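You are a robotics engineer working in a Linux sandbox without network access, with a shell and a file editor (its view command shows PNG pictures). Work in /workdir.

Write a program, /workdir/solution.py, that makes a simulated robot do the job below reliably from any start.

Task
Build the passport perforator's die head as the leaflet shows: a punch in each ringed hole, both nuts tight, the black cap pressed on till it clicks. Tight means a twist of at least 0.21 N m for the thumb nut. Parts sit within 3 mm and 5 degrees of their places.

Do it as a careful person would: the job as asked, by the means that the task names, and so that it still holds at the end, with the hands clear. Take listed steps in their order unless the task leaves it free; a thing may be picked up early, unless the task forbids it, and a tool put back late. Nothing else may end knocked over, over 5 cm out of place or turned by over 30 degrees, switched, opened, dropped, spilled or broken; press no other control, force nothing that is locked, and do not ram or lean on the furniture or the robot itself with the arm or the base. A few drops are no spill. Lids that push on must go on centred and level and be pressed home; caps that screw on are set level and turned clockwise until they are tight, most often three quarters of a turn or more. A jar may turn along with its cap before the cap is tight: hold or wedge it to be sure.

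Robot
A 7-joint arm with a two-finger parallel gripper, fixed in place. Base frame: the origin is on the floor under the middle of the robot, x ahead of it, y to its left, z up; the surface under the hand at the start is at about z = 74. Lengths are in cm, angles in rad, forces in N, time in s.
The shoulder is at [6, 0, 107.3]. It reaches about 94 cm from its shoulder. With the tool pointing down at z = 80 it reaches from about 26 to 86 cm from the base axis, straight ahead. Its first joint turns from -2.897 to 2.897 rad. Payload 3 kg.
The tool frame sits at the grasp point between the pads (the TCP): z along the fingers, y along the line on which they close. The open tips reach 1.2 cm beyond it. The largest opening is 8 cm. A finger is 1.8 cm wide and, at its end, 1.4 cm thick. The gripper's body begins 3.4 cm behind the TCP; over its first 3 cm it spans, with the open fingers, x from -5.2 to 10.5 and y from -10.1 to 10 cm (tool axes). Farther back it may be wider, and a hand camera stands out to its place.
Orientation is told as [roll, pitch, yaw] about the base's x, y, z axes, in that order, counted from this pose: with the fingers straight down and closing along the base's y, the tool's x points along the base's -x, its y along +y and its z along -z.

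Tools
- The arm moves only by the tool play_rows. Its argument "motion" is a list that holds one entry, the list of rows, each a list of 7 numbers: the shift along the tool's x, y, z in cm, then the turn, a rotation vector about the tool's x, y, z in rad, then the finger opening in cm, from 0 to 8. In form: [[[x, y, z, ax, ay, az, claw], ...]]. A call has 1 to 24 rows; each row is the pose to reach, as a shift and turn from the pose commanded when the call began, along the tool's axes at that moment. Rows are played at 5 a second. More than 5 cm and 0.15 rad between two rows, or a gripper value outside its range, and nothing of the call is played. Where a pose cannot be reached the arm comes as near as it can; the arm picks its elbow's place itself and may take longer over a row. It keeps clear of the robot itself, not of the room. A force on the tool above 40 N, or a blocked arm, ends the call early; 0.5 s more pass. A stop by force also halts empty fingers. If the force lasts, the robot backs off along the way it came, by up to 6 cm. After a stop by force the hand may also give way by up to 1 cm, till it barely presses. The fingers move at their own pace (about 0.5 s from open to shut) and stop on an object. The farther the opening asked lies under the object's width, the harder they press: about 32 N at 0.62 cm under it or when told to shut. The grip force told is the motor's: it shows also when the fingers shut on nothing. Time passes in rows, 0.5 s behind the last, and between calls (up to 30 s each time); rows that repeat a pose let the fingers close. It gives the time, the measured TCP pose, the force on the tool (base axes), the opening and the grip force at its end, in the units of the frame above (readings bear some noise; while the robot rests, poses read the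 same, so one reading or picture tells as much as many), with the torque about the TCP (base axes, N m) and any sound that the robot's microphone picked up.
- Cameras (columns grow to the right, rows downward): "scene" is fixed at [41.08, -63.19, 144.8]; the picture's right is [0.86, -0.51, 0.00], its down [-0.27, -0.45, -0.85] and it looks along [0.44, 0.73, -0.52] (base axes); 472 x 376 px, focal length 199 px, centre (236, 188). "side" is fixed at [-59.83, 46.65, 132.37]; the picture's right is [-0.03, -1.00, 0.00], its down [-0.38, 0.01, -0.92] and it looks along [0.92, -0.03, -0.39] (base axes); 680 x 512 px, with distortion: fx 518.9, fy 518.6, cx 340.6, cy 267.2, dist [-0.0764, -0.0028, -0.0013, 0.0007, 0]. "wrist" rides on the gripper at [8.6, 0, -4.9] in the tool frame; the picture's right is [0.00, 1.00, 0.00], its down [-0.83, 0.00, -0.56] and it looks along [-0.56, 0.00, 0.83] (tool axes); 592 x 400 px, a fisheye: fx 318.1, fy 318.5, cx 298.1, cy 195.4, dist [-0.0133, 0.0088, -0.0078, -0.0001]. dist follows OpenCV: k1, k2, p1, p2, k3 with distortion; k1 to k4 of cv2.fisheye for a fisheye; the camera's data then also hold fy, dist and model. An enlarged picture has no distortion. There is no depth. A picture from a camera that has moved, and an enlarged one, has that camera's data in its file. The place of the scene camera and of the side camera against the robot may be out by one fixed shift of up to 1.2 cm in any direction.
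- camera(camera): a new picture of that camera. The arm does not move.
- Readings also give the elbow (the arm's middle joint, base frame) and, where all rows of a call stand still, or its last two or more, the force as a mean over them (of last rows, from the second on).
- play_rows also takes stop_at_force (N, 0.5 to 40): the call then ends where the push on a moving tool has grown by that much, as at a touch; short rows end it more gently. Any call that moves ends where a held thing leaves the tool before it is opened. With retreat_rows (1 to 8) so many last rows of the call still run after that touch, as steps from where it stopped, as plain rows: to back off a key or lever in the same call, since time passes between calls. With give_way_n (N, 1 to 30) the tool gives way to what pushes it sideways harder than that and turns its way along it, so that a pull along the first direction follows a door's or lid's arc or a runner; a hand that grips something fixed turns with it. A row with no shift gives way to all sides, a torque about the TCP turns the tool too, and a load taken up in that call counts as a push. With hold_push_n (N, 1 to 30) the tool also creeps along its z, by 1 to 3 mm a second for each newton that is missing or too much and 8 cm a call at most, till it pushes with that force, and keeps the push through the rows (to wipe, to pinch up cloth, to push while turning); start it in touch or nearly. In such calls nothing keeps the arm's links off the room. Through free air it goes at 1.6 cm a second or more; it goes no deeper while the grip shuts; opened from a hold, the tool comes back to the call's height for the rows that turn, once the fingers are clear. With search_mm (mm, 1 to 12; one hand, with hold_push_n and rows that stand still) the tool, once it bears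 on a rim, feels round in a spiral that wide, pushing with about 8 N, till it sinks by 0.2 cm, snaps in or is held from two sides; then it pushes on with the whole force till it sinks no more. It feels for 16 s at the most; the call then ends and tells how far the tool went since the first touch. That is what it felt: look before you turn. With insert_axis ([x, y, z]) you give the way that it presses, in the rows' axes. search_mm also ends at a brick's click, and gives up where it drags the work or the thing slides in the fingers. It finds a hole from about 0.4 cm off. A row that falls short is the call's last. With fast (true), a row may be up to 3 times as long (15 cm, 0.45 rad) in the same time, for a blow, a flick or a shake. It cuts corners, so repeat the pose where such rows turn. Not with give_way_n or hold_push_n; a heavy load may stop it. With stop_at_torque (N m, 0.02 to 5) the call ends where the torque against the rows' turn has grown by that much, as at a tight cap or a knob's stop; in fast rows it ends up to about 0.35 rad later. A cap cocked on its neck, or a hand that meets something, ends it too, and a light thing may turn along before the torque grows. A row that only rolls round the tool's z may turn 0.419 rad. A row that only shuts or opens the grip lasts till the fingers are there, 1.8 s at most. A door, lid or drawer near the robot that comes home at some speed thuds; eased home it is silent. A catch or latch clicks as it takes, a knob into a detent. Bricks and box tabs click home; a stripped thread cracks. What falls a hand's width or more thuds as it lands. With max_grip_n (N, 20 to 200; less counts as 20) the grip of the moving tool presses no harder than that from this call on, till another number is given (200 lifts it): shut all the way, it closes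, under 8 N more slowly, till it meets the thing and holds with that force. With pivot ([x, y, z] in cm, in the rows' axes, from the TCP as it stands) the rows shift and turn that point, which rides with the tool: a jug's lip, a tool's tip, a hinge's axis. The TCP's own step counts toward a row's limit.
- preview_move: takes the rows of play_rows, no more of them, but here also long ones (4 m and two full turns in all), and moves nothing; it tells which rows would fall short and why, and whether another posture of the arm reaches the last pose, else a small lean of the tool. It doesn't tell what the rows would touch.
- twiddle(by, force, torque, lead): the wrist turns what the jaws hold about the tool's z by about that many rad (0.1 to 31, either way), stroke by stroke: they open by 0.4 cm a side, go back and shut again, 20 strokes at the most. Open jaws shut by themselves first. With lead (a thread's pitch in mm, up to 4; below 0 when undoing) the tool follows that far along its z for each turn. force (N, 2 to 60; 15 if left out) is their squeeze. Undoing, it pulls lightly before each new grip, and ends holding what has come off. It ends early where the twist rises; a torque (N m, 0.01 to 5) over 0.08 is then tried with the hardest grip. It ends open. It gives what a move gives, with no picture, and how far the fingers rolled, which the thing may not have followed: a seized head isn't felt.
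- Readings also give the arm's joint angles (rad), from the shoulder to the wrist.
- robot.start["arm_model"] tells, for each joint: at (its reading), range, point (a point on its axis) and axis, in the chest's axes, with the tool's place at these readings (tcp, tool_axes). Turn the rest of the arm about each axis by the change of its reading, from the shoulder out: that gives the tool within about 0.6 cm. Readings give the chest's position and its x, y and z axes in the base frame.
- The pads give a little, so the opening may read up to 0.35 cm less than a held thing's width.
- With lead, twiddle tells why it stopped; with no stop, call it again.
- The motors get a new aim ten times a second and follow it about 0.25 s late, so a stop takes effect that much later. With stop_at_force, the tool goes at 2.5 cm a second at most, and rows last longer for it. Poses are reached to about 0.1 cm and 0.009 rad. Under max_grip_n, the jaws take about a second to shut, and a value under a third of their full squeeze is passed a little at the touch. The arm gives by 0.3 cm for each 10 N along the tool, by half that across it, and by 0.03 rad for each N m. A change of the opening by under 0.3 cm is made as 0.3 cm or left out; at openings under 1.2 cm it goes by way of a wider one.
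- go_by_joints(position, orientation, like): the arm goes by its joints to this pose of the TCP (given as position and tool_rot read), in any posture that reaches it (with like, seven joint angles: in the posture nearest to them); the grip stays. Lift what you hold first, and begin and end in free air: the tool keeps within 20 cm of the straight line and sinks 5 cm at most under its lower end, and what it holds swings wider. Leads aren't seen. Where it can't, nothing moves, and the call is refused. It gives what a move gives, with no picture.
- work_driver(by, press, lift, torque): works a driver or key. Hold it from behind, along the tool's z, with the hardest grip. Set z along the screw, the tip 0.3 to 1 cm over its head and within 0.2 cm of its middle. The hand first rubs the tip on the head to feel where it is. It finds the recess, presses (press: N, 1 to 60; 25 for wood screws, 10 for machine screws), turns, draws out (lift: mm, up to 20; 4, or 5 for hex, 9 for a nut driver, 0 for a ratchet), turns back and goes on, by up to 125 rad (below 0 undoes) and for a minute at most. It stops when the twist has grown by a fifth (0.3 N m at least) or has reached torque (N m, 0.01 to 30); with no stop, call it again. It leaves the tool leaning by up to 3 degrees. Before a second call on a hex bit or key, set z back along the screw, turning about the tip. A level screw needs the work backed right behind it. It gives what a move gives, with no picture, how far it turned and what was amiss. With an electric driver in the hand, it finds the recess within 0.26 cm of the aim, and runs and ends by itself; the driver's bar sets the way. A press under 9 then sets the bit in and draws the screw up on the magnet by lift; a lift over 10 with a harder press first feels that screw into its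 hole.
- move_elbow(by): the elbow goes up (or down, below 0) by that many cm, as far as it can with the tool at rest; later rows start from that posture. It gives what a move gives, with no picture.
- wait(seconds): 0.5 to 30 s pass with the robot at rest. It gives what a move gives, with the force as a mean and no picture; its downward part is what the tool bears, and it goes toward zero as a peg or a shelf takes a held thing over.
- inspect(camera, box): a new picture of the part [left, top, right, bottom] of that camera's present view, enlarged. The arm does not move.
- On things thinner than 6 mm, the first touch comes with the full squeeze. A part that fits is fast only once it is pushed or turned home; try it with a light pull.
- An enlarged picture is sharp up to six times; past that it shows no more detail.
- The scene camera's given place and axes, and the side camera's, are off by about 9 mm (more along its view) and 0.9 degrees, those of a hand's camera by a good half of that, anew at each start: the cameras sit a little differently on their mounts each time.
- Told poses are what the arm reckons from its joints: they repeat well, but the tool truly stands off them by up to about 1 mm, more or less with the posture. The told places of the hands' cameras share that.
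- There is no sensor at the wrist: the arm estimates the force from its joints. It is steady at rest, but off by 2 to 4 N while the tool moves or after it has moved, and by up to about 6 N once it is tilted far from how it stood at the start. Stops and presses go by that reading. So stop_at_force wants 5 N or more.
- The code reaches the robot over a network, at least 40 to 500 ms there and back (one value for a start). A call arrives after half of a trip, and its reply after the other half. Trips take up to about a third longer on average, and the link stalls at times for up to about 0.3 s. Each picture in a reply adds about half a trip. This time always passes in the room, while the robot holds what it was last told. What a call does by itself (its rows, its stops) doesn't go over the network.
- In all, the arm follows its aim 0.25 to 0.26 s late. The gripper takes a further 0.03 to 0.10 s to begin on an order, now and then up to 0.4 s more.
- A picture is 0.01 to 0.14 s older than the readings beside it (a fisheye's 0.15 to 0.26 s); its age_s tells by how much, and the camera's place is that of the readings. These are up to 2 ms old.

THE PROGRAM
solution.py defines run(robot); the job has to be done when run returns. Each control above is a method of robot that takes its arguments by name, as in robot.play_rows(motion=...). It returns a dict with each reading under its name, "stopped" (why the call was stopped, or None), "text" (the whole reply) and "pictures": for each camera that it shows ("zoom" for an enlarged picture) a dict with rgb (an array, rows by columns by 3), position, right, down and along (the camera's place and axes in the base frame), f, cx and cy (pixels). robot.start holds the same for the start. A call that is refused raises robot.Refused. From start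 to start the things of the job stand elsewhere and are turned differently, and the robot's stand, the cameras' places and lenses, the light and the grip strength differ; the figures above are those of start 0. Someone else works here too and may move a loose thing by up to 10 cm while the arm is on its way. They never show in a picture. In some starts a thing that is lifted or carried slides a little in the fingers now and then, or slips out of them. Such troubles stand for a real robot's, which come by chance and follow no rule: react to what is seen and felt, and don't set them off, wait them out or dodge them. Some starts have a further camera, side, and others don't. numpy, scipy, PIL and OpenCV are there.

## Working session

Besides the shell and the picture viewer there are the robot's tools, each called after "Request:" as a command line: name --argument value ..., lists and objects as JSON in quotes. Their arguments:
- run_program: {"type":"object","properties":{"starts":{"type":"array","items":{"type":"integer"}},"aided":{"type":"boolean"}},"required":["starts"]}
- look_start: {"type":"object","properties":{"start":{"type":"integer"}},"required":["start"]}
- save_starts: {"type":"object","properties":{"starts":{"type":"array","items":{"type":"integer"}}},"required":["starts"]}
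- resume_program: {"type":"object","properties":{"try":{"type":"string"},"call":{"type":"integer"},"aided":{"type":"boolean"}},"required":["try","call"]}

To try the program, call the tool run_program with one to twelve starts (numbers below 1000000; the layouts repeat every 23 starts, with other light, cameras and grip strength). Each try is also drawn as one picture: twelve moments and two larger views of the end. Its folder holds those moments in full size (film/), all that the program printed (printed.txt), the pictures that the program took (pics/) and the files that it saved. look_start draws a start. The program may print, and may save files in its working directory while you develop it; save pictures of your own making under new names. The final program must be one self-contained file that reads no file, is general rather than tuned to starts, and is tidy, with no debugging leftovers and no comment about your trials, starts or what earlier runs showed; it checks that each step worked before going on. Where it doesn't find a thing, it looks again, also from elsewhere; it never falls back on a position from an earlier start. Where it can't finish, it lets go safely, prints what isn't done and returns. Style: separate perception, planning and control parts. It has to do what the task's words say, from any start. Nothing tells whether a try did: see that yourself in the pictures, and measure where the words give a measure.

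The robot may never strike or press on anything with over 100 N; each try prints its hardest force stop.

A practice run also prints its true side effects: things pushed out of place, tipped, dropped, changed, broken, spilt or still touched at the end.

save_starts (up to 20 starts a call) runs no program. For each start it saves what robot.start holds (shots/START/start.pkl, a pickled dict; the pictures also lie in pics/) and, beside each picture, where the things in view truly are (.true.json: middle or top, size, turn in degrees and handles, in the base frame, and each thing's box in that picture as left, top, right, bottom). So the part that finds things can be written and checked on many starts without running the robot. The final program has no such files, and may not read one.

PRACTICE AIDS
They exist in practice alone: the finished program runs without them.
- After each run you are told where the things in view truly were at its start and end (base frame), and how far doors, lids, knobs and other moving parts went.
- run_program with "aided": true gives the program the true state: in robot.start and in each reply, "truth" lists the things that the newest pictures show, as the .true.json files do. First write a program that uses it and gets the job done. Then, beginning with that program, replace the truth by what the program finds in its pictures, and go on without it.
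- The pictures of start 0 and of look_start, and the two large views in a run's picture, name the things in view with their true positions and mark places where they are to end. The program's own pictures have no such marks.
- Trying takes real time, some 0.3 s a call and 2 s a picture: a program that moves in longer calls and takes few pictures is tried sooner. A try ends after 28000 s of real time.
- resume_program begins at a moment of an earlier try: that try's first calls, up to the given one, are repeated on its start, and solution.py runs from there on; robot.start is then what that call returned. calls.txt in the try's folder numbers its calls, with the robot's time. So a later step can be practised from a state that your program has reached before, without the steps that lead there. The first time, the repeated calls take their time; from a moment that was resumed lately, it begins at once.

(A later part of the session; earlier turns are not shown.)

```bash
cd /workdir && cat src/55_plan.py src/60_arm.py
```

```text
ROUND_GRIPS = {SPRING: [(1.9, 2.0), (0.6, 2.0)], PUNCH: [(3.3, 1.3)], NUT: [(1.05, 2.8)], CAP: [(1.05, 2.8)],
               BACKING_PLATE: [(1.15, 1.6)]}
FINGER_ROOM = 1.0
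LEAST_DOWN = 0.3


@dataclass
class Grasp:
    """A hand pose at a part, and the part's width there."""
    tool: Pose
    width: float


@dataclass
class Load:
    """A part in the hand; the grip is its pose in the tool's frame, and misses count how often it didn't go home."""
    thing: Thing
    grip: Pose
    width: float
    misses: int = 0


@dataclass
class Placing:
    """A pose for the load, and how far over it the fingers have to let go."""
    goal: Pose
    drop: float


def cheapest(options, further_cost):
    """Of (cost, option) pairs, the best with the further cost added, and its whole cost."""
    best, least = None, np.inf
    for cost, option in sorted(options, key=lambda pair: pair[0]):
        if cost >= least - 0.15:
            break
        cost += further_cost(option)
        if cost < least:
            best, least = option, cost
    return best, least


def slant_cost(axes):
    """A cost for a hand that doesn't point down, the more so with the camera low."""
    if axes[2, 2] > -LEAST_DOWN or axes[2, 0] < -0.65:
        return np.inf
    return np.arccos(min(1, -axes[2, 2])) * 2.2 + 1.2 * max(0, -axes[2, 0]) + 2 * abs(axes[2, 1])


def round_grasps(thing):
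    """Grasps across a round part or shank, with their costs."""
    first = np.arctan2(thing.pose.R[2, 1], thing.pose.R[2, 0])
    standing = abs(thing.pose.R[2, 2]) > 0.9
    rolls = (0, -0.15, 0.15) if standing and thing.shape in (SPRING, NUT, CAP) else (0,)
    for yaw, pitch, roll in itertools.product(first + np.arange(24) * np.pi / 12, np.arange(48) * np.pi / 24, rolls):
        axes = hand_axes(yaw, pitch, roll)
        world = thing.pose.R @ axes
        if slant_cost(world) == np.inf or abs(world[2, 1]) > 0.45:
            continue
        asides = (0, 0.45 * np.sign(world[2, 0])) if abs(world[2, 0]) > 0.2 else (0,)
        for (height, width), depth, aside in itertools.product(ROUND_GRIPS[thing.shape], (0.4, 0.6, 0.8, 1.05), asides):
            cost = slant_cost(world) + 8 * abs(roll) + depth + 2 * abs(aside)
            yield cost, Grasp(thing.pose @ Pose(height * UP - axes @ (-aside, 0, depth), axes), width)


def end_grasps(thing):
    """Grasps from end to end of a small part that lies on its side, with their costs."""
    along = thing.pose.R[:, 2]
    if abs(along[2]) < 0.4:
        for end, pitch, depth in itertools.product((-1, 1), np.arange(-0.6, 0.61, 0.15), (0.2, 0.45, 0.7, 0.95)):
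            axes = hand_axes(np.arctan2(along[1], along[0]) + end * np.pi / 2, pitch)
            yield slant_cost(axes) + depth + 3, Grasp(Pose(thing.middle - depth * axes[:, 2], axes), thing.shape.height)


def flat_grasps(thing):
    """Grasps across a plate's width, with their costs; the hand may be more upright than the plate."""
    thickness = thing.shape.solids[0].high[2]
    slant = np.arcsin(thing.pose.R[2, 1])
    rolls = np.linspace(0, -slant, int(abs(slant) / 0.045) + 1)
    for end, pitch, roll in itertools.product((0, np.pi), np.arange(-0.75, 0.76, 0.15), rolls):
        axes = turn((roll, 0, 0)) @ hand_axes(end, pitch)
        tips = 1.2 * np.cos(pitch) + 0.9 * abs(np.sin(pitch)) - PLATE_WIDTH / 2 * abs(np.sin(roll))
        for along, bite in itertools.product(np.arange(-6.5, 6.6, 0.5), {thickness - 0.13, 0.47, 0.36, 0.27}):
            cost = 1.5 * abs(pitch) + 4 * abs(roll) + 0.12 * along ** 2 + 0.6 / bite
            yield cost, Grasp(thing.pose @ Pose((along, 0, thickness - bite + tips), axes), PLATE_WIDTH)


def face_grasps(thing):
    """Grasps by the faces of a plate that stands on a long edge, with their costs."""
    thickness, upper = thing.shape.solids[0].high[2], np.sign(thing.pose.R[2, 1])
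    for end, pitch, roll in itertools.product((0, np.pi), (-0.3, 0, 0.3), np.arange(-0.45, 0.46, 0.15)):
        axes = turn((roll - upper * np.pi / 2, 0, 0)) @ hand_axes(end, pitch)
        for along, depth in itertools.product(range(-6, 7), (-0.3, 0.2, 0.7)):
            cost = slant_cost(thing.pose.R @ axes) + 4 * abs(roll) + 0.12 * along ** 2 + 3 - depth
            yield cost, Grasp(thing.pose @ Pose((along, upper * (PLATE_WIDTH / 2 - depth), thickness / 2), axes), thickness)


def grasps(thing):
    families = [round_grasps] * (thing.shape in ROUND_GRIPS) + ([end_grasps] if thing.shape.round else [flat_grasps, face_grasps])
    return [option for family in families for option in family(thing)]


def squeezed(grip, shape):
    """The grip once the pads have squared and centred the part."""
    axis = grip.R[:, 2]
    squared = unit(axis * ([0, 1, 0] if abs(axis[1]) > 0.7 else [1, 0, 1]))
    grip = Pose(R=turn(np.cross(axis, squared))) @ grip
    return grip.shifted([0, -grip(UP * shape.height / 2)[1], 0])


def box_gaps(boxes, points):
    """The distance of each point (a column) from the nearest box."""
    squares = [(np.maximum(np.maximum(box.low[:, None] - points, points - box.high[:, None]), 0) ** 2).sum(0) for box in boxes]
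    return np.sqrt(np.min(squares, axis=0))


class Planner:
    """Finds hand poses and paths that the arm reaches and that keep clear of the given things."""

    HOVER = 6.0
    BODY = [box.grown(0.25) for box in HAND_BOXES]
    SHUT_FINGER = finger_boxes(0)[1::2]
    CORNERS = np.vstack([box.corners() for box in BODY])

    def __init__(self, kinematics, things, start):
        self.kinematics, self.start = kinematics, start
        clouds = [thing.pose(LEAFLET.bounds.grown(0.4).surface(1.2)) if thing.shape is LEAFLET else thing.cloud() for thing in things]
        self.points = np.ascontiguousarray(np.vstack(clouds).T)
        self.tree = cKDTree(self.points.T)

    def clearance(self, tool, gap, enough):
        """The least room between the hand and any thing, as far as it is less than enough."""
        x, y, z = local = tool.R.T @ (self.points - tool.p[:, None])
        np.abs(y, out=y)
        by_body = (z < enough - 3.1) & (y < enough + 10.7) & (x > -5.8 - enough) & (x < enough + 11.7)
        by_fingers = (z < enough + 1.2) & (y < enough + gap / 2 + 2.8) & (abs(x) < enough + 1.1)
        return min(box_gaps(self.BODY, local[:, by_body]).min(initial=enough),
                   box_gaps(self.SHUT_FINGER, local[:, by_fingers] - [[0], [gap / 2], [0]]).min(initial=enough))

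    def load_clearance(self, tool, load, enough):
        local = (tool @ load.grip).inverse()(self.points.T)
        near = local[abs(local).max(1) < load.thing.shape.radius + load.thing.shape.height + enough]
        return min(solid.distance(near).min(initial=enough) for solid in load.thing.shape.solids)

    def room(self, tool, gap, load, enough=2.2):
        """The least room round the hand and its load, if it has one."""
        return min(self.clearance(tool, gap, enough), self.load_clearance(tool, load, enough) if load else enough)

    def height(self, tool, gap, load=None):
        """How far the hand, with its load if given, is over the table."""
        x, y, z = abs(tool.R[2])
        lowest = min((self.CORNERS @ tool.R[2]).min(), -0.9 * x - (gap / 2 + 1.45) * y - 1.2 * z)
        if load:
            lowest = min(lowest, (load.grip(load.thing.shape.cloud) @ tool.R[2]).min())
        return tool.p[2] + lowest - TABLE

    def strain(self, tool):
        """A cost for the arm's posture; infinite where it doesn't reach or the forearm comes near anything."""
        joints = self.kinematics.solve(tool)
        if joints is None:
            return np.inf
        forearm = np.linspace(*self.kinematics.forward(joints)[1][[3, 5]], 6)
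        if forearm[:, 2].min() < TABLE + 9 or self.tree.query(forearm, distance_upper_bound=7.8)[0].min() < np.inf:
            return np.inf
        return 0.8 * ramp(joints[3], 0.95, self.kinematics.ELBOW_BEND) + 0.5 * ramp(abs(joints[[2, 4]]).max(), 0.5, 2.0)

    def travel(self, tool):
        return 0.06 * abs(self.kinematics.spin(tool) - self.kinematics.spin(self.start))

    def descent_cost(self, tool, gap, rise):
        """A cost for coming straight down to a pose; infinite where that can't be done."""
        height = self.height(tool, gap)
        if height < 0.04 or (room := self.clearance(tool, gap, 0.8)) < 0.06:
            return np.inf
        room = min(room, *(self.clearance(tool.raised(lift), gap, 0.8) for lift in (1.2, rise / 2, rise)))
        if room < 0.06 or (strain := self.strain(tool)) == np.inf:
            return np.inf
        return 0.25 / room - 0.25 / 0.8 + 2 * ramp(height, 0.11, 0.04) + strain + self.strain(tool.raised(rise)) / 2

    def grasp(self, thing, use_cost, failed=()):
        """The best grasp, or None, and its cost; use_cost rates a load for what follows, and failed hand poses count against it."""
        options = [(cost + self.travel(grasp.tool) + sum(grasp.tool.distance(pose) + 3 * grasp.tool.angle(pose) < 1.5 for pose in failed), grasp)
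                   for cost, grasp in grasps(thing) if grasp.tool.R[2, 2] < -LEAST_DOWN]
        uses = {}

        def further_cost(grasp):
            grip = grasp.tool.inverse() @ thing.pose
            gap = grasp.width + FINGER_ROOM
            kind = tuple(np.round([*grip.p, *grip.R[:, 2], 0 if thing.shape.round else grip.R[0, 0]], 2))
            if uses.get(kind) == np.inf or (cost := self.descent_cost(grasp.tool, gap, self.HOVER)) == np.inf:
                return np.inf
            if kind not in uses:
                passed = np.vstack([grip(thing.shape.cloud) - lift * grasp.tool.R[2] for lift in (0, 0.7, 1.4)])
                fits = box_gaps(finger_boxes(gap)[:2] + self.BODY[:4], passed.T).min() > 0.12
                uses[kind] = use_cost(Load(thing, grip, grasp.width)) if fits else np.inf
            return cost + uses[kind]

        return cheapest(options, further_cost)

    def placing(self, load, goals, entry, most_drop):
        """The best way to bring the load straight down to one of the goals, or None, and its cost."""
        back = load.grip.inverse()
        costs = [(slant_cost(goal.R @ back.R) + self.travel(goal @ back), goal) for goal in goals]
        options = [(cost + 0.5 * drop, Placing(goal, drop)) for cost, goal in costs for drop in np.arange(0, most_drop + 0.01, 0.15)]
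        return cheapest(options, lambda placing: self.descent_cost((placing.goal @ back).raised(placing.drop),
                                                                   load.width + FINGER_ROOM, entry - placing.drop + 2.5))

    def stowings(self, load, spots):
        """Ways to set the load down on the spots, the most upright first: each with its tilt and the pose in which it then rests."""
        shape = load.thing.shape
        extras = (0,) if shape is PUNCH else (0, 0.22) if shape.round else (0, 0.25, 1.15)
        for rest, extra in itertools.product([0, *RESTING_TILTS.get(shape, [])], extras):
            yaws = np.arange(0, 2 * np.pi, np.pi / 4 if shape.round else np.pi) if rest + extra else [0]
            for spot, yaw in itertools.product(spots, yaws):
                placing, _ = self.placing(load, alike(spot @ resting(shape, rest + extra, yaw), shape, 24), 3.5, 0.6)
                if placing:
                    yield rest + extra, placing, spot @ resting(shape, rest, yaw)

    def route(self, end, gap, load=None):
        """Poses from the start to the end, over or round everything; or None."""
        first, last = self.kinematics.polar(self.start), self.kinematics.polar(end)
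        lowest = max(pose.p[2] + 5.0 - self.height(pose, gap, load) for pose in (self.start, end))
        level, widest = max(first[2], last[2], lowest), max(first[0], last[0])

        def passable(pose):
            needed = min(2.2, *(0.8 * end_room + 0.25 * pose.distance(near) for near, end_room in ends))
            return self.room(pose, gap, load) >= needed and self.height(pose, gap, load) > 0.5

        ends = [(pose, min(self.room(pose, gap, load), 1.0) - 0.1) for pose in (self.start, end)]
        for rise, pull, righted in sorted(itertools.product((0, 2, 5, 9, 15, 24), (0, 6, 13, 21, 30), (0, 7)), key=sum):
            vias = [self.kinematics.from_polar(max(min(radius, widest - pull), 38 + righted), bearing, level + rise, spin, *slant[:0 if righted else 2])
                    for radius, bearing, _, spin, *slant in (first, last)]
            stops = [self.start, *vias, end]
            path = [pose for a, b in zip(stops, stops[1:]) for pose in self.kinematics.sweep(a, b) + [b]
                    if a.distance(b) + a.angle(b) > 0.01] or [end]
            if all(map(passable, path)) and all(self.strain(pose) < np.inf for pose in vias + path[1::3]):
                return path
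        return None

    def headroom(self, joints, goal, gap, load):
        """How far the hand has to go up before the arm may change from one posture to another; None if that doesn't help."""
        path = [self.kinematics.forward(between)[0] for between in np.linspace(joints, goal, 8)]
        for lift in (0, 3, 6, 10, 15):
            if all(self.room(pose.raised(lift), gap, load) > 1.8 and self.height(pose.raised(lift), gap, load) > 1.8 for pose in path):
                return lift
        return None

    def viewpoints(self, centre, distance, gap):
        """Hand poses from which the camera sees a place from several sides."""
        poses = []
        for spin, lean in ((-3.0, 0.15), (-1.5, 0.4), (0.0, 0.45), (1.4, 0.35)):
            axes = hand_axes(self.kinematics.bearing(centre) - spin, CAMERA_SLANT - lean)
            pose = Pose(centre - axes @ (CAMERA_PLACE + distance * CAMERA_AHEAD), axes)
            inward = unit((self.kinematics.points[0] - centre) * [1, 1, 0])
            nearby = (pose.shifted(inward * pull + UP * rise) for pull, rise in ((0, 0), (-8, 0), (7, 3), (14, 6), (21, 9)))
            poses += itertools.islice((p for p in nearby if self.strain(p) < 0.8 and self.clearance(p, gap, 2.0) > 1.9), 1)
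        return poses if self.kinematics.spin(self.start) < -0.8 else poses[::-1]

    def free_spots(self, shape, table, near):
        """Level poses on the table with room round them for a part and the fingers, the handiest first."""
        outline = shape.bounds.grown(2.5).surface(1.5)
        outline = outline[outline[:, 2] == outline[:, 2].min()]
        taken = cKDTree(self.points[:2].T)
        bearings = self.kinematics.bearing(near) + np.arange(-1.2, 1.21, 0.06)
        yaws = (0,) if shape.round else np.arange(4) * np.pi / 4
        spots = [Pose.level(*self.kinematics.from_polar(radius, bearing, 0, 0).p[:2], TABLE, bearing + yaw)
                 for radius in range(42, 75, 4) for bearing in bearings for yaw in yaws]
        spots.sort(key=lambda spot: np.linalg.norm(spot.p - near))
        return (spot for spot in spots if table.inset(spot(outline)) > 0 and taken.query(spot(outline)[:, :2])[0].min() > 1.2)
# =====================================================================================
# Control
# =====================================================================================


class Mishap(Exception):
    """A step didn't work; it may be tried again after a look round the place, if one is given."""

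    def __init__(self, reason, place=None):
        super().__init__(reason)
        self.place = place


class Arm:
    """Moves the hand through poses given in the base frame."""

    ROWS_PER_CALL = 24

    def __init__(self, robot):
        self.robot, self.claw, self.sounds, self.load = robot, 8.0, [], None
        self.read(robot.start)
        self.aim = self.pose

    def read(self, reply):
        self.pose = Pose(reply["position"], Rotation.from_euler("xyz", reply["tool_rot"]).as_matrix() @ FINGERS_DOWN)
        self.gap, self.joints, self.stopped = reply["finger_gap"], reply["joint angles"], reply.get("stopped")
        self.short = "out of reach" in reply.get("text", "")
        self.sounds += [line for line in reply.get("text", "").splitlines() if line.startswith("heard")]

    def lost_load(self):
        return self.load is not None and (self.gap < self.load.width - 0.6 or "left the tool" in (self.stopped or ""))

    def play(self, path, claw=None, **options):
        """Goes through the poses; False if the arm was stopped or fell short."""
        self.claw = self.claw if claw is None else claw
        for first in range(0, len(path), self.ROWS_PER_CALL):
            poses = path[first:first + self.ROWS_PER_CALL]
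            steps = [self.aim.inverse() @ pose for pose in poses]
            rows = [np.r_[step.p, turn_vector(step.R), self.claw].tolist() for step in steps]
            self.read(self.robot.play_rows(motion=[rows], **options))
            if self.stopped or self.short:
                self.aim = self.pose
                if self.lost_load():
                    raise Mishap(f"the {self.load.thing.shape.name} slipped out of the fingers")
                return False
            self.aim = poses[-1]
        self.aim = self.aim.toward(self.pose, 0.5)
        return True

    def swing(self, pose, joints):
        """Goes by the joints to a pose in free air, in the given posture; False if there is no way."""
        angles = Rotation.from_matrix(pose.R @ FINGERS_DOWN).as_euler("xyz")
        try:
            self.read(self.robot.go_by_joints(position=pose.p.tolist(), orientation=angles.tolist(), like=joints.tolist()))
        except self.robot.Refused:
            return False
        self.aim = self.pose
        if self.stopped:
            raise Mishap(f"the arm was stopped ({self.stopped})")
        return True

    def move(self, pose, claw=None):
        """Goes straight to a pose in free air and comes to rest there."""
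        if not self.play(straight(self.aim, pose) + [pose], claw):
            raise Mishap(f"the arm was stopped ({self.stopped or 'out of reach'})")

    def feel(self, pose, step=0.4, force=7.0):
        """Goes straight toward a pose, slowly at last, till it is there or touches something; tells how far short it is."""
        near = pose.toward(self.aim, min(1, 0.45 / (pose.distance(self.aim) + 1e-6)))
        self.play(straight(self.aim, near, step) + straight(near, pose, min(step, 0.12)), stop_at_force=force)
        return self.pose.distance(pose)

    def descend(self, pose, step=0.4):
        """Feels down to a pose; False if something is in the way. As the force reading wavers, a touch has to come twice."""
        if self.feel(pose, step) < 0.3:
            return True
        self.move(self.aim.raised(0.4))
        return self.feel(pose, step) < 0.3

    def line_up(self, pose):
        """Comes down the last bit to a pose, as exactly as the joints allow."""
        self.move(pose.raised(0.5))
        for height in (0.25, 0.1, 0.0):
            if height < 0.25 and np.linalg.norm((self.pose.p - pose.p)[:2]) < 0.04 and self.pose.angle(pose) < 0.007:
                break
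            self.move(pose.raised(height))

    def wiggle(self, reach):
        """Circles ever wider under a light push, to slip off a rim."""
        start = self.aim
        path = [start.nudged(np.array([reach * s * np.cos(16 * s), reach * s * np.sin(16 * s), -0.15, 0, 0, 0.01 * np.sin(25 * s)]))
                for s in np.linspace(0.05, 1, 20)]
        self.play(path + [start.raised(-0.15)], stop_at_force=25)

    def set_fingers(self, claw):
        self.play([self.aim], claw)

    def twiddle(self, **options):
        self.read(self.robot.twiddle(**options))
        self.aim, self.claw = self.pose, self.gap


class Eye:
    """Takes views with the wrist camera."""

    def __init__(self, robot, arm):
        self.robot, self.arm = robot, arm
        self.mount = Mount(arm.pose, robot.camera(camera="wrist")["pictures"]["wrist"])

    def situation(self):
        return self.arm.pose, self.arm.gap, self.mount, self.arm.load

    def view(self):
        return View(self.robot.camera(camera="wrist")["pictures"]["wrist"], *self.situation())

    def close_up(self, centre, radius):
        """An enlarged view of a place."""
        lens = self.mount.lens
        local = (self.arm.pose @ self.mount.pose).inverse()(centre)
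        half = np.clip(radius / np.linalg.norm(local) * lens.focal[0], 50, 190)
        middle = np.clip(lens.pixels(local), half, lens.size - half)
        box = [int(side) for side in (*(middle - half), *(middle + half))]
        picture = self.robot.inspect(camera="wrist", box=box)["pictures"]["zoom"]
        return View(picture, *self.situation())
```

```bash
cd /workdir && cat src/70_job.py
```

```text
class Handler:
    """Looks round, travels, picks parts up and sets them down."""

    SURVEY_HEIGHT = TABLE + 30.5
    SURVEY_RINGS = ((42, 0.0, 0.25), (58, -1.5, 0.35), (68, -3.0, 0.45))
    SURVEY_STEP = 0.37

    def __init__(self, robot):
        self.arm = Arm(robot)
        self.eye = Eye(robot, self.arm)
        self.kinematics = Kinematics(robot.start)
        self.scene = Scene()
        self.middle_bearing = self.kinematics.bearing(self.arm.aim.p)
        self.failed_grasps, self.suspects, self.searches = [], [], 0

    def planner(self, *but):
        return Planner(self.kinematics, self.scene.others(*but), self.arm.aim)

    def go(self, pose, claw=None):
        """Travels to a pose, clear of all things, and keeps the elbow up."""
        claw = self.arm.claw if claw is None else claw
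        for _ in range(3):
            path = self.planner().route(pose, max(claw, self.arm.gap), self.arm.load)
            if path is None:
                raise Mishap("there is no free way")
            arrived = self.arm.play(path + [pose], claw)
            if self.arm.stopped:
                raise Mishap(f"the arm was stopped on its way ({self.arm.stopped})", self.arm.pose.p)
            self.lift_elbow(0.45 if arrived else 0.1)
            if arrived:
                return
        raise Mishap("the arm doesn't get there")

    def lift_elbow(self, slack):
        """Brings the arm back to its elbow-up posture, from high enough for the hand's dip on the way."""
        here = self.arm.aim
        joints = self.kinematics.solve(here)
        if joints is None or abs(joints - self.arm.joints).max() < slack:
            return
        lift = self.planner().headroom(self.arm.joints, joints, self.arm.gap, self.arm.load)
        if lift == 0:
            self.arm.swing(here, joints)
        elif lift and self.kinematics.solve(here.raised(lift)) is not None:
            self.arm.move(here.raised(lift))
            self.arm.swing(here.raised(lift), joints)
            self.arm.move(here)

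    def lookout(self, pose, points, shifts):
        """The pose, shifted as little as needed for the camera to see the points past the load."""
        planner, load = self.planner(), self.arm.load

        def cost(tool):
            room = planner.room(tool, self.arm.gap, load, 1.0)
            shown = Outlook(tool, self.arm.gap, self.eye.mount, load).shows(points).mean()
            return planner.strain(tool) + 0.05 * tool.distance(pose) - 3 * shown - 5 * room

        return min((pose.shifted(shift) for shift in shifts), key=cost)

    def ring_views(self, ring, bearings):
        """Views from high up along an arc round the shoulder, from the nearer end on."""
        radius, spin, pitch = ring
        here = self.kinematics.bearing(self.arm.aim.p)
        views = []
        for bearing in sorted((b for b in bearings if abs(b) < 2.5), reverse=here > np.mean(bearings)):
            pose = self.kinematics.from_polar(radius, bearing, self.SURVEY_HEIGHT, spin, pitch)
            if self.arm.swing(pose, self.kinematics.solve(pose)):
                views.append(self.eye.view())
        return views

    def survey(self):
        """Finds with a first sweep which way the things on the table lie, then each of them."""
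        swept = self.middle_bearing + self.SURVEY_STEP * np.arange(-2, 3)
        views = self.ring_views(self.SURVEY_RINGS[0], swept)
        spots = [spot for spot in calibrate(self.eye.mount, views) if abs(spot[2] - TABLE - 12) < 16 and 35 < np.hypot(*spot[:2]) < 100]
        if len(spots) > 10:
            self.middle_bearing = np.percentile([self.kinematics.bearing(spot) for spot in spots], (5, 95)).mean()
        bearings = self.middle_bearing + self.SURVEY_STEP * np.arange(-2.5, 3)
        further = [b for b in bearings if abs(swept - b).min() > 0.6 * self.SURVEY_STEP]
        views += self.ring_views(self.SURVEY_RINGS[0], further) if further else []
        for ring in self.SURVEY_RINGS[1:]:
            views += self.ring_views(ring, bearings)
        corners = np.array([self.kinematics.from_polar(radius, self.middle_bearing + bearing, 0, 0).p[:2]
                            for radius in (24, 100) for bearing in np.linspace(-1.3, 1.3, 9)])
        self.scene.survey(views, corners.min(0), corners.max(0))

    def look_round(self, centre, radius=16.0):
        """Looks at a place from several sides and brings the scene up to date there."""
        centre = np.array([*centre[:2], TABLE + 1])
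        views = []
        for pose in self.planner().viewpoints(centre, 1.7 * radius, 8.0):
            if self.arm.load:
                pose = self.lookout(pose, centre + circle(radius / 2, 0)[0], circle(12, 0, count=8)[0].tolist() + [0 * UP])
            self.go(pose, None if self.arm.load else 8.0)
            views.append(self.eye.view())
        if views:
            self.scene.revise(views, centre, radius)

    def search_table(self):
        """Looks over the whole table for what is missing, each time from other places."""
        self.searches += 1
        bearings = self.middle_bearing + self.SURVEY_STEP * (np.arange(-3, 3) + 0.38 * self.searches % 1)
        self.go(self.kinematics.from_polar(50, self.kinematics.bearing(self.arm.aim.p), self.SURVEY_HEIGHT, -1.0, 0.3), 8.0)
        views = [view for ring in self.SURVEY_RINGS for view in self.ring_views(ring, bearings)]
        self.scene.revise(views, self.kinematics.from_polar(45, self.middle_bearing, TABLE, 0).p, 55)

    def check_place(self, target):
        """Makes sure by a view from here that the target, and the things round it, are still in their places."""
        views = [self.eye.view()]
        neighbours = [thing for thing in self.scene.near(target.middle, 14)
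                      if thing not in (target, *self.suspects) and self.scene.in_sight(thing, views)]
        gone = [thing for thing in neighbours if not self.scene.still_there(thing, views)]
        self.suspects += gone
        if target.shape.round and target.pose.tilt > 0.05:
            views.append(self.eye.close_up(target.middle, 3.5))
        if gone or not self.scene.track(target, views, usual_doubt(target.shape, target.pose) / 2):
            raise Mishap(f"things have moved round the {target.shape.name}", target.middle)

    def pick(self, thing, use_cost):
        """Takes a thing up; False if there is no way to grasp it."""
        seen_from = None
        for _ in range(4):
            grasp, _ = self.planner(thing).grasp(thing, use_cost, self.failed_grasps)
            if grasp is None:
                return False
            hover = grasp.tool.raised(Planner.HOVER)
            if seen_from and seen_from.distance(hover) < 2.5 and seen_from.angle(hover) < 0.6:
                break
            self.failed_grasps.append(grasp.tool)
            self.go(hover, grasp.width + FINGER_ROOM)
            self.failed_grasps.pop()
            self.check_place(thing)
            seen_from = hover
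        self.failed_grasps.append(grasp.tool)
        self.take(thing, grasp)
        self.failed_grasps.pop()
        self.arm.move(hover)
        return True

    def take(self, thing, grasp):
        """Comes down round a thing from just above, and shuts the fingers on it."""
        hover = grasp.tool.raised(Planner.HOVER)
        self.arm.move(hover, grasp.width + FINGER_ROOM)
        if not self.arm.descend(grasp.tool.raised(-0.05 * (grasp.width == PLATE_WIDTH)), 0.5):
            raise Mishap(f"the fingers didn't get down round the {thing.shape.name}", thing.middle)
        self.arm.set_fingers(0.0)
        if not -0.4 < self.arm.gap - grasp.width < 0.3:
            raise Mishap(f"the fingers didn't shut on the {thing.shape.name}", thing.middle)
        self.arm.load = Load(thing, self.arm.pose.inverse() @ thing.pose, grasp.width)
        self.scene.take(thing)

    def track_load(self, views):
        """Finds from views how the load sits in the fingers; False if it doesn't show there."""
        load, tool = self.arm.load, self.arm.pose
        square = squeezed(load.grip, load.thing.shape)
        guesses = [(square, (0.12, 0.03, 0.12, 0.01, 0.04, 0.01)), (load.grip, (0.12, 0.05, 0.12, 0.03, 0.04, 0.01)),
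                   (square, (0.4, 0.04, 0.4, 0.03, 0.2, 0.03))]
        matcher = Matcher(load.thing.shape, views, self.scene.things, tool.R, tool.R @ (0.4 * UP - square.p))
        pose, rating = matcher.best([matcher.fit(tool @ grip, doubt)[0] for grip, doubt in guesses])
        if rating > LEAST_RATING:
            load.grip = tool.inverse() @ pose
        return rating > LEAST_RATING

    def release(self, rise):
        """Lets go of the load where it is and draws the hand up."""
        load, self.arm.load = self.arm.load, None
        load.thing.pose = self.arm.pose @ load.grip
        self.scene.put(load.thing)
        self.arm.set_fingers(load.width + FINGER_ROOM)
        self.arm.move(self.arm.aim.raised(rise))

    def free_spots(self, thing, near):
        return list(itertools.islice(self.planner(thing).free_spots(thing.shape, self.scene.table, near), 0, 40, 8))

    def stowing_cost(self, thing):
        """A function that rates a load of this thing by how upright it can be set down."""
        planner, spots = self.planner(thing), self.free_spots(thing, thing.middle)[:1]
        return lambda load: next((3 * tilt for tilt, *_ in planner.stowings(load, spots)), np.inf)

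    def set_aside(self, use_cost=None):
        """Puts the load on a free spot of the table, if it can be so that a grasp for its use is then possible."""
        load, planner = self.arm.load, self.planner()
        self.track_load([self.eye.view()])
        ways = list(itertools.islice(planner.stowings(load, self.free_spots(load.thing, self.arm.pose.p)), 12))
        if not ways:
            raise Mishap(f"there is no free spot for the {load.thing.shape.name}")
        handy = (way for way in ways if use_cost and planner.grasp(Thing(load.thing.shape, way[2]), use_cost)[0])
        _, placing, rest = next(handy, ways[0])
        tool = (placing.goal @ load.grip.inverse()).raised(placing.drop)
        self.go(tool.raised(Planner.HOVER))
        self.arm.descend(tool, 0.3)
        self.release(Planner.HOVER)
        load.thing.pose = rest

    def get_clear(self):
        """Lets go of what isn't a load, and lifts the hand out from between the things."""
        if self.arm.lost_load():
            self.arm.load, self.scene.held = None, []
        if not self.arm.load and self.arm.claw == 0:
            self.arm.set_fingers(min(8.0, self.arm.gap + FINGER_ROOM))
        low = self.planner().height(self.arm.pose, self.arm.gap, self.arm.load)
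        self.arm.play(straight(self.arm.aim, self.arm.aim.raised(np.clip(POST_TOP + 1.5 - low, 0.5, 10))))

    def recover(self, place):
        """Gets the hand clear after a mishap, and looks ever more widely for what has changed."""
        place = self.arm.pose.p if self.arm.lost_load() else place
        self.get_clear()
        if place is not None:
            self.look_round(place)
        if self.scene.parts_missing() and not self.arm.load:
            self.look_round(self.scene.stack()[0].pose.p, 12.0)
        if self.scene.parts_missing() and not self.arm.load:
            self.search_table()


class Job:
    """Builds the die head step by step."""

    PITCH = 0.125
    NUT_SEAT = 7.5
    TRIES = 8

    def __init__(self, robot):
        self.hand = Handler(robot)
        self.arm, self.eye, self.scene = self.hand.arm, self.hand.eye, self.hand.scene
        self.refused = robot.Refused

    def steps(self):
        """The leaflet's steps in their order: what is done, and how."""
        seats = [(f"seat a {seat.shape.name}", partial(self.fill, seat, group)) for group in ASSEMBLY for seat in group]
        nuts = [(f"{verb} thumb nut {k + 1}", partial(action, k))
                for verb, action in (("run down", self.run_down), ("tighten", self.tighten)) for k in range(len(POSTS))]
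        return [("find the parts", self.find_parts), *seats[:-1], *nuts, seats[-1], ("press the cap home", self.press_cap)]

    def run(self):
        steps = self.steps()
        try:
            while steps:
                self.persist(steps[0][1])
                steps.pop(0)
        except (Mishap, self.refused) as trouble:
            print(f"Stopped, as {trouble.args[0]}. Not done: {', '.join(name for name, _ in steps)}.")
        else:
            print("The die head is built.")
        self.stand_clear()

    def persist(self, step):
        """Tries a step till it works, with a recovery after each mishap."""
        trouble = None
        for _ in range(self.TRIES):
            try:
                if trouble:
                    self.hand.recover(trouble.place)
                return step()
            except Mishap as mishap:
                trouble = mishap
        raise trouble

    def stand_clear(self):
        """Puts down what the hand still holds and lifts it away."""
        try:
            self.hand.get_clear()
            if self.arm.load:
                self.hand.set_aside()
            self.arm.move(self.arm.aim.raised(np.clip(TABLE + 22 - self.arm.aim.p[2], 0, 12)))
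        except (Mishap, self.refused) as trouble:
            print(f"The hand isn't clear, as {trouble.args[0]}.")

    def find_parts(self):
        self.hand.survey()
        if not self.scene.all(SHOE):
            raise Mishap("the die shoe isn't in sight")

    def base(self, shape):
        return next(thing for thing in self.scene.stack() if thing.shape is shape)

    def placing(self, seat, planner, load, turns=36):
        return planner.placing(load, alike(seat.pose(self.base(seat.base)), seat.shape, turns), seat.entry, seat.drop)

    def seat_cost(self, seat, planner):
        """A function that rates a load for the seat."""
        return lambda load: self.placing(seat, planner, load, 12)[1]

    def fetch(self, seat):
        """Takes up a part with a grasp that suits the seat, or else with one that lets it be set down more handily."""
        parts = sorted(self.scene.loose(seat.shape), key=lambda part: -self.hand.kinematics.polar(part.pose)[0])
        if not parts:
            raise Mishap(f"no loose {seat.shape.name} is in sight")
        if any(self.hand.pick(part, self.seat_cost(seat, self.hand.planner(part))) for part in parts):
            return
        if not any(self.hand.pick(part, self.hand.stowing_cost(part)) for part in parts):
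            raise Mishap(f"the {seat.shape.name} can't be grasped", parts[0].middle)

    def filled(self, seat):
        """Whether a part is in the seat; one that has fallen into it counts."""
        parts = [thing for thing in self.scene.things if seat.holds(thing, self.base(seat.base))]
        self.scene.seated += [part for part in parts if part not in self.scene.seated]
        return bool(parts)

    def fill(self, seat, group):
        """Puts a part on a seat of the group."""
        for _ in range(5):
            if seat in [each for each in group if self.filled(each)]:
                return
            if not self.arm.load:
                self.fetch(seat)
            part, placing = self.arm.load.thing, self.arm.load.misses < 2 and self.sight(seat)
            if placing:
                self.insert(seat, placing)
                return self.confirm(seat, part)
            self.hand.set_aside(self.seat_cost(seat, self.hand.planner()))
        raise Mishap(f"no grasp of the {seat.shape.name} suits its seat")

    def sight(self, seat):
        """Brings the load over the seat and measures both; gives the placing, or None if the grasp doesn't suit."""
        load, base = self.arm.load, self.base(seat.base)
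        for _ in range(3):
            placing, _ = self.placing(seat, self.hand.planner(), load)
            if placing is None:
                return None
            hover = (placing.goal @ load.grip.inverse()).raised(seat.entry + 1.6)
            self.hand.go(hover if seat.shape.round else self.plate_lookout(hover))
            on_base = base.pose.inverse() @ placing.goal
            views = [self.eye.view()]
            if seat.shape.round:
                views.append(self.eye.close_up(seat.pose(base).p + (seat.entry + 1.6) * UP, 3.2))
            if not self.hand.track_load(views):
                raise Mishap(f"the {seat.shape.name} doesn't show in the fingers")
            if not self.scene.track_stack(views, base):
                raise Mishap("the stack isn't in its place", base.middle)
            placing, _ = self.hand.planner().placing(load, [base.pose @ on_base], seat.entry, seat.drop)
            if placing and (placing.goal @ load.grip.inverse()).angle(hover) < 0.15:
                return placing
        return None

    def plate_lookout(self, hover):
        """A pose near the hover from which the plate doesn't hide the posts."""
        shoe = self.base(SHOE).pose
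        posts = shoe(np.vstack([circle(0.7, z, x)[0] for x in POSTS for z in (POST_TOP - 1, POST_TOP)]))
        return self.hand.lookout(hover, posts, np.outer((-7.5, -6, -4.5, 4.5, 6, 7.5), shoe.R[:, 1]))

    def insert(self, seat, placing):
        """Lowers the load into the seat and lets go."""
        tool = placing.goal @ self.arm.load.grip.inverse()
        self.arm.move(tool.raised(seat.entry + 1.6))
        self.arm.line_up(tool.raised(seat.entry + 0.3))
        for reach in (0.18, 0.18, 0.35, 0):
            self.arm.feel(Pose((*self.arm.aim.p[:2], tool.p[2] + max(placing.drop, 0.05)), self.arm.aim.R), 0.25)
            if self.arm.pose.p[2] - tool.p[2] - placing.drop < 0.3:
                return self.hand.release(max(4.0, seat.entry - placing.drop))
            if reach:
                self.arm.wiggle(reach)
        self.arm.load.misses += 1
        raise Mishap(f"the {seat.shape.name} doesn't go home")

    def confirm(self, seat, part):
        """Checks by a view that the part has come to rest in its seat."""
        base = self.base(seat.base)
        part.pose = min(alike(seat.pose(base), part.shape), key=part.pose.angle)
        self.scene.seated.append(part)
        views = [self.eye.view()]
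        self.scene.track_stack(views)
        pose = self.scene.locate(part, views, (0.04, 0.04, 0.3, 0.01, 0.01, 0.005))
        if pose is None or pose.distance(part.pose) > 0.35:
            self.scene.seated.remove(part)
            raise Mishap(f"the {part.shape.name} isn't in its seat", base.middle)

    def nut(self, number):
        return [thing for thing in self.scene.seated if thing.shape is NUT][number]

    def over_nut(self, nut, spin, rise=0.0):
        return Pose(nut.pose.p + (1.55 + rise) * UP, hand_axes(self.hand.kinematics.bearing(nut.pose.p) - spin))

    def gauge(self, nut):
        """Looks at a nut from above it; tells how far it has yet to go down."""
        self.hand.go(self.over_nut(nut, self.hand.kinematics.spin(self.arm.aim), 4.0), 3.8)
        views = [self.eye.view(), self.eye.close_up(nut.middle, 3.0)]
        plate = self.base(BACKING_PLATE)
        if not self.scene.track_stack(views) or not self.scene.track(nut, views, (0.02, 0.02, 0.25, 0, 0, 0)):
            raise Mishap("the thumb nut doesn't show on its post", nut.middle)
        return plate.pose.inverse()(nut.pose.p)[2] - 0.6

    def strokes(self, nut, angle):
        """Turns a nut clockwise by the angle, stroke by stroke, following it down."""
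        kinematics = self.hand.kinematics
        offset = self.arm.joints[6] - kinematics.spin(self.arm.pose)
        low, high = kinematics.low[6] - offset + 0.25, kinematics.high[6] - offset - 0.25
        count = int(angle / (high - low)) + 1
        stroke = angle / count
        low = np.clip(kinematics.spin(self.arm.aim), low, high - stroke)
        self.hand.go(self.over_nut(nut, low, 3.0), 3.8)
        if not self.arm.descend(self.over_nut(nut, low)):
            raise Mishap("the fingers didn't get down round the thumb nut")
        spins = np.linspace(low, low + stroke, int(stroke / 0.4) + 2)
        for number in range(count):
            if number:
                self.arm.play([self.over_nut(nut, spin) for spin in spins[::-1]], 3.8)
            sink = (spins - low) * self.PITCH / (2 * np.pi)
            if not self.arm.play([self.over_nut(nut, spin, -depth) for spin, depth in zip(spins, sink)], 0.0):
                raise Mishap(f"turning the thumb nut was stopped ({self.arm.stopped})")
            nut.pose = nut.pose.raised(-sink[-1])
        self.arm.set_fingers(3.8)

    def run_down(self, number):
        """Screws a nut down to just over the plate, so that neither nut tips the plate."""
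        nut = self.nut(number)
        for _ in range(3):
            height = self.gauge(nut)
            if height < 0.22:
                return
            self.strokes(nut, (height - 0.08) / self.PITCH * 2 * np.pi)
        raise Mishap("the thumb nut doesn't run down")

    def tighten(self, number):
        """Turns a nut till the twist has risen, then once more with the full grip."""
        nut = self.nut(number)
        self.gauge(nut)
        if not self.arm.descend(self.over_nut(nut, self.hand.kinematics.spin(self.arm.aim))):
            raise Mishap("the fingers didn't get down round the thumb nut")
        for _ in range(2):
            self.arm.twiddle(by=12.0, lead=10 * self.PITCH, torque=0.26)
            if self.arm.stopped:
                break
        self.gauge(nut)
        self.strokes(nut, 2.0)
        if self.gauge(nut) > 0.25:
            raise Mishap("the thumb nut isn't down on the plate")

    def press_cap(self):
        """Presses on the cap with the shut fingers, ever harder till it clicks."""
        cap = self.base(CAP)
        spin = self.hand.kinematics.spin(self.arm.aim)
        top = Pose(cap.pose.p + (CAP.height + 1.2) * UP, hand_axes(self.hand.kinematics.bearing(cap.pose.p) - spin))
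        self.hand.go(top.raised(2.5), 0.0)
        self.arm.sounds.clear()
        for force in (20, 28, 36):
            self.arm.move(top.raised(0.5))
            self.arm.feel(top.raised(-1.6), 0.1, force)
            if self.arm.sounds:
                break
        self.arm.move(top.raised(4.0))
        if not self.arm.sounds:
            raise Mishap("the cap doesn't click")


def run(robot):
    Job(robot).run()
```

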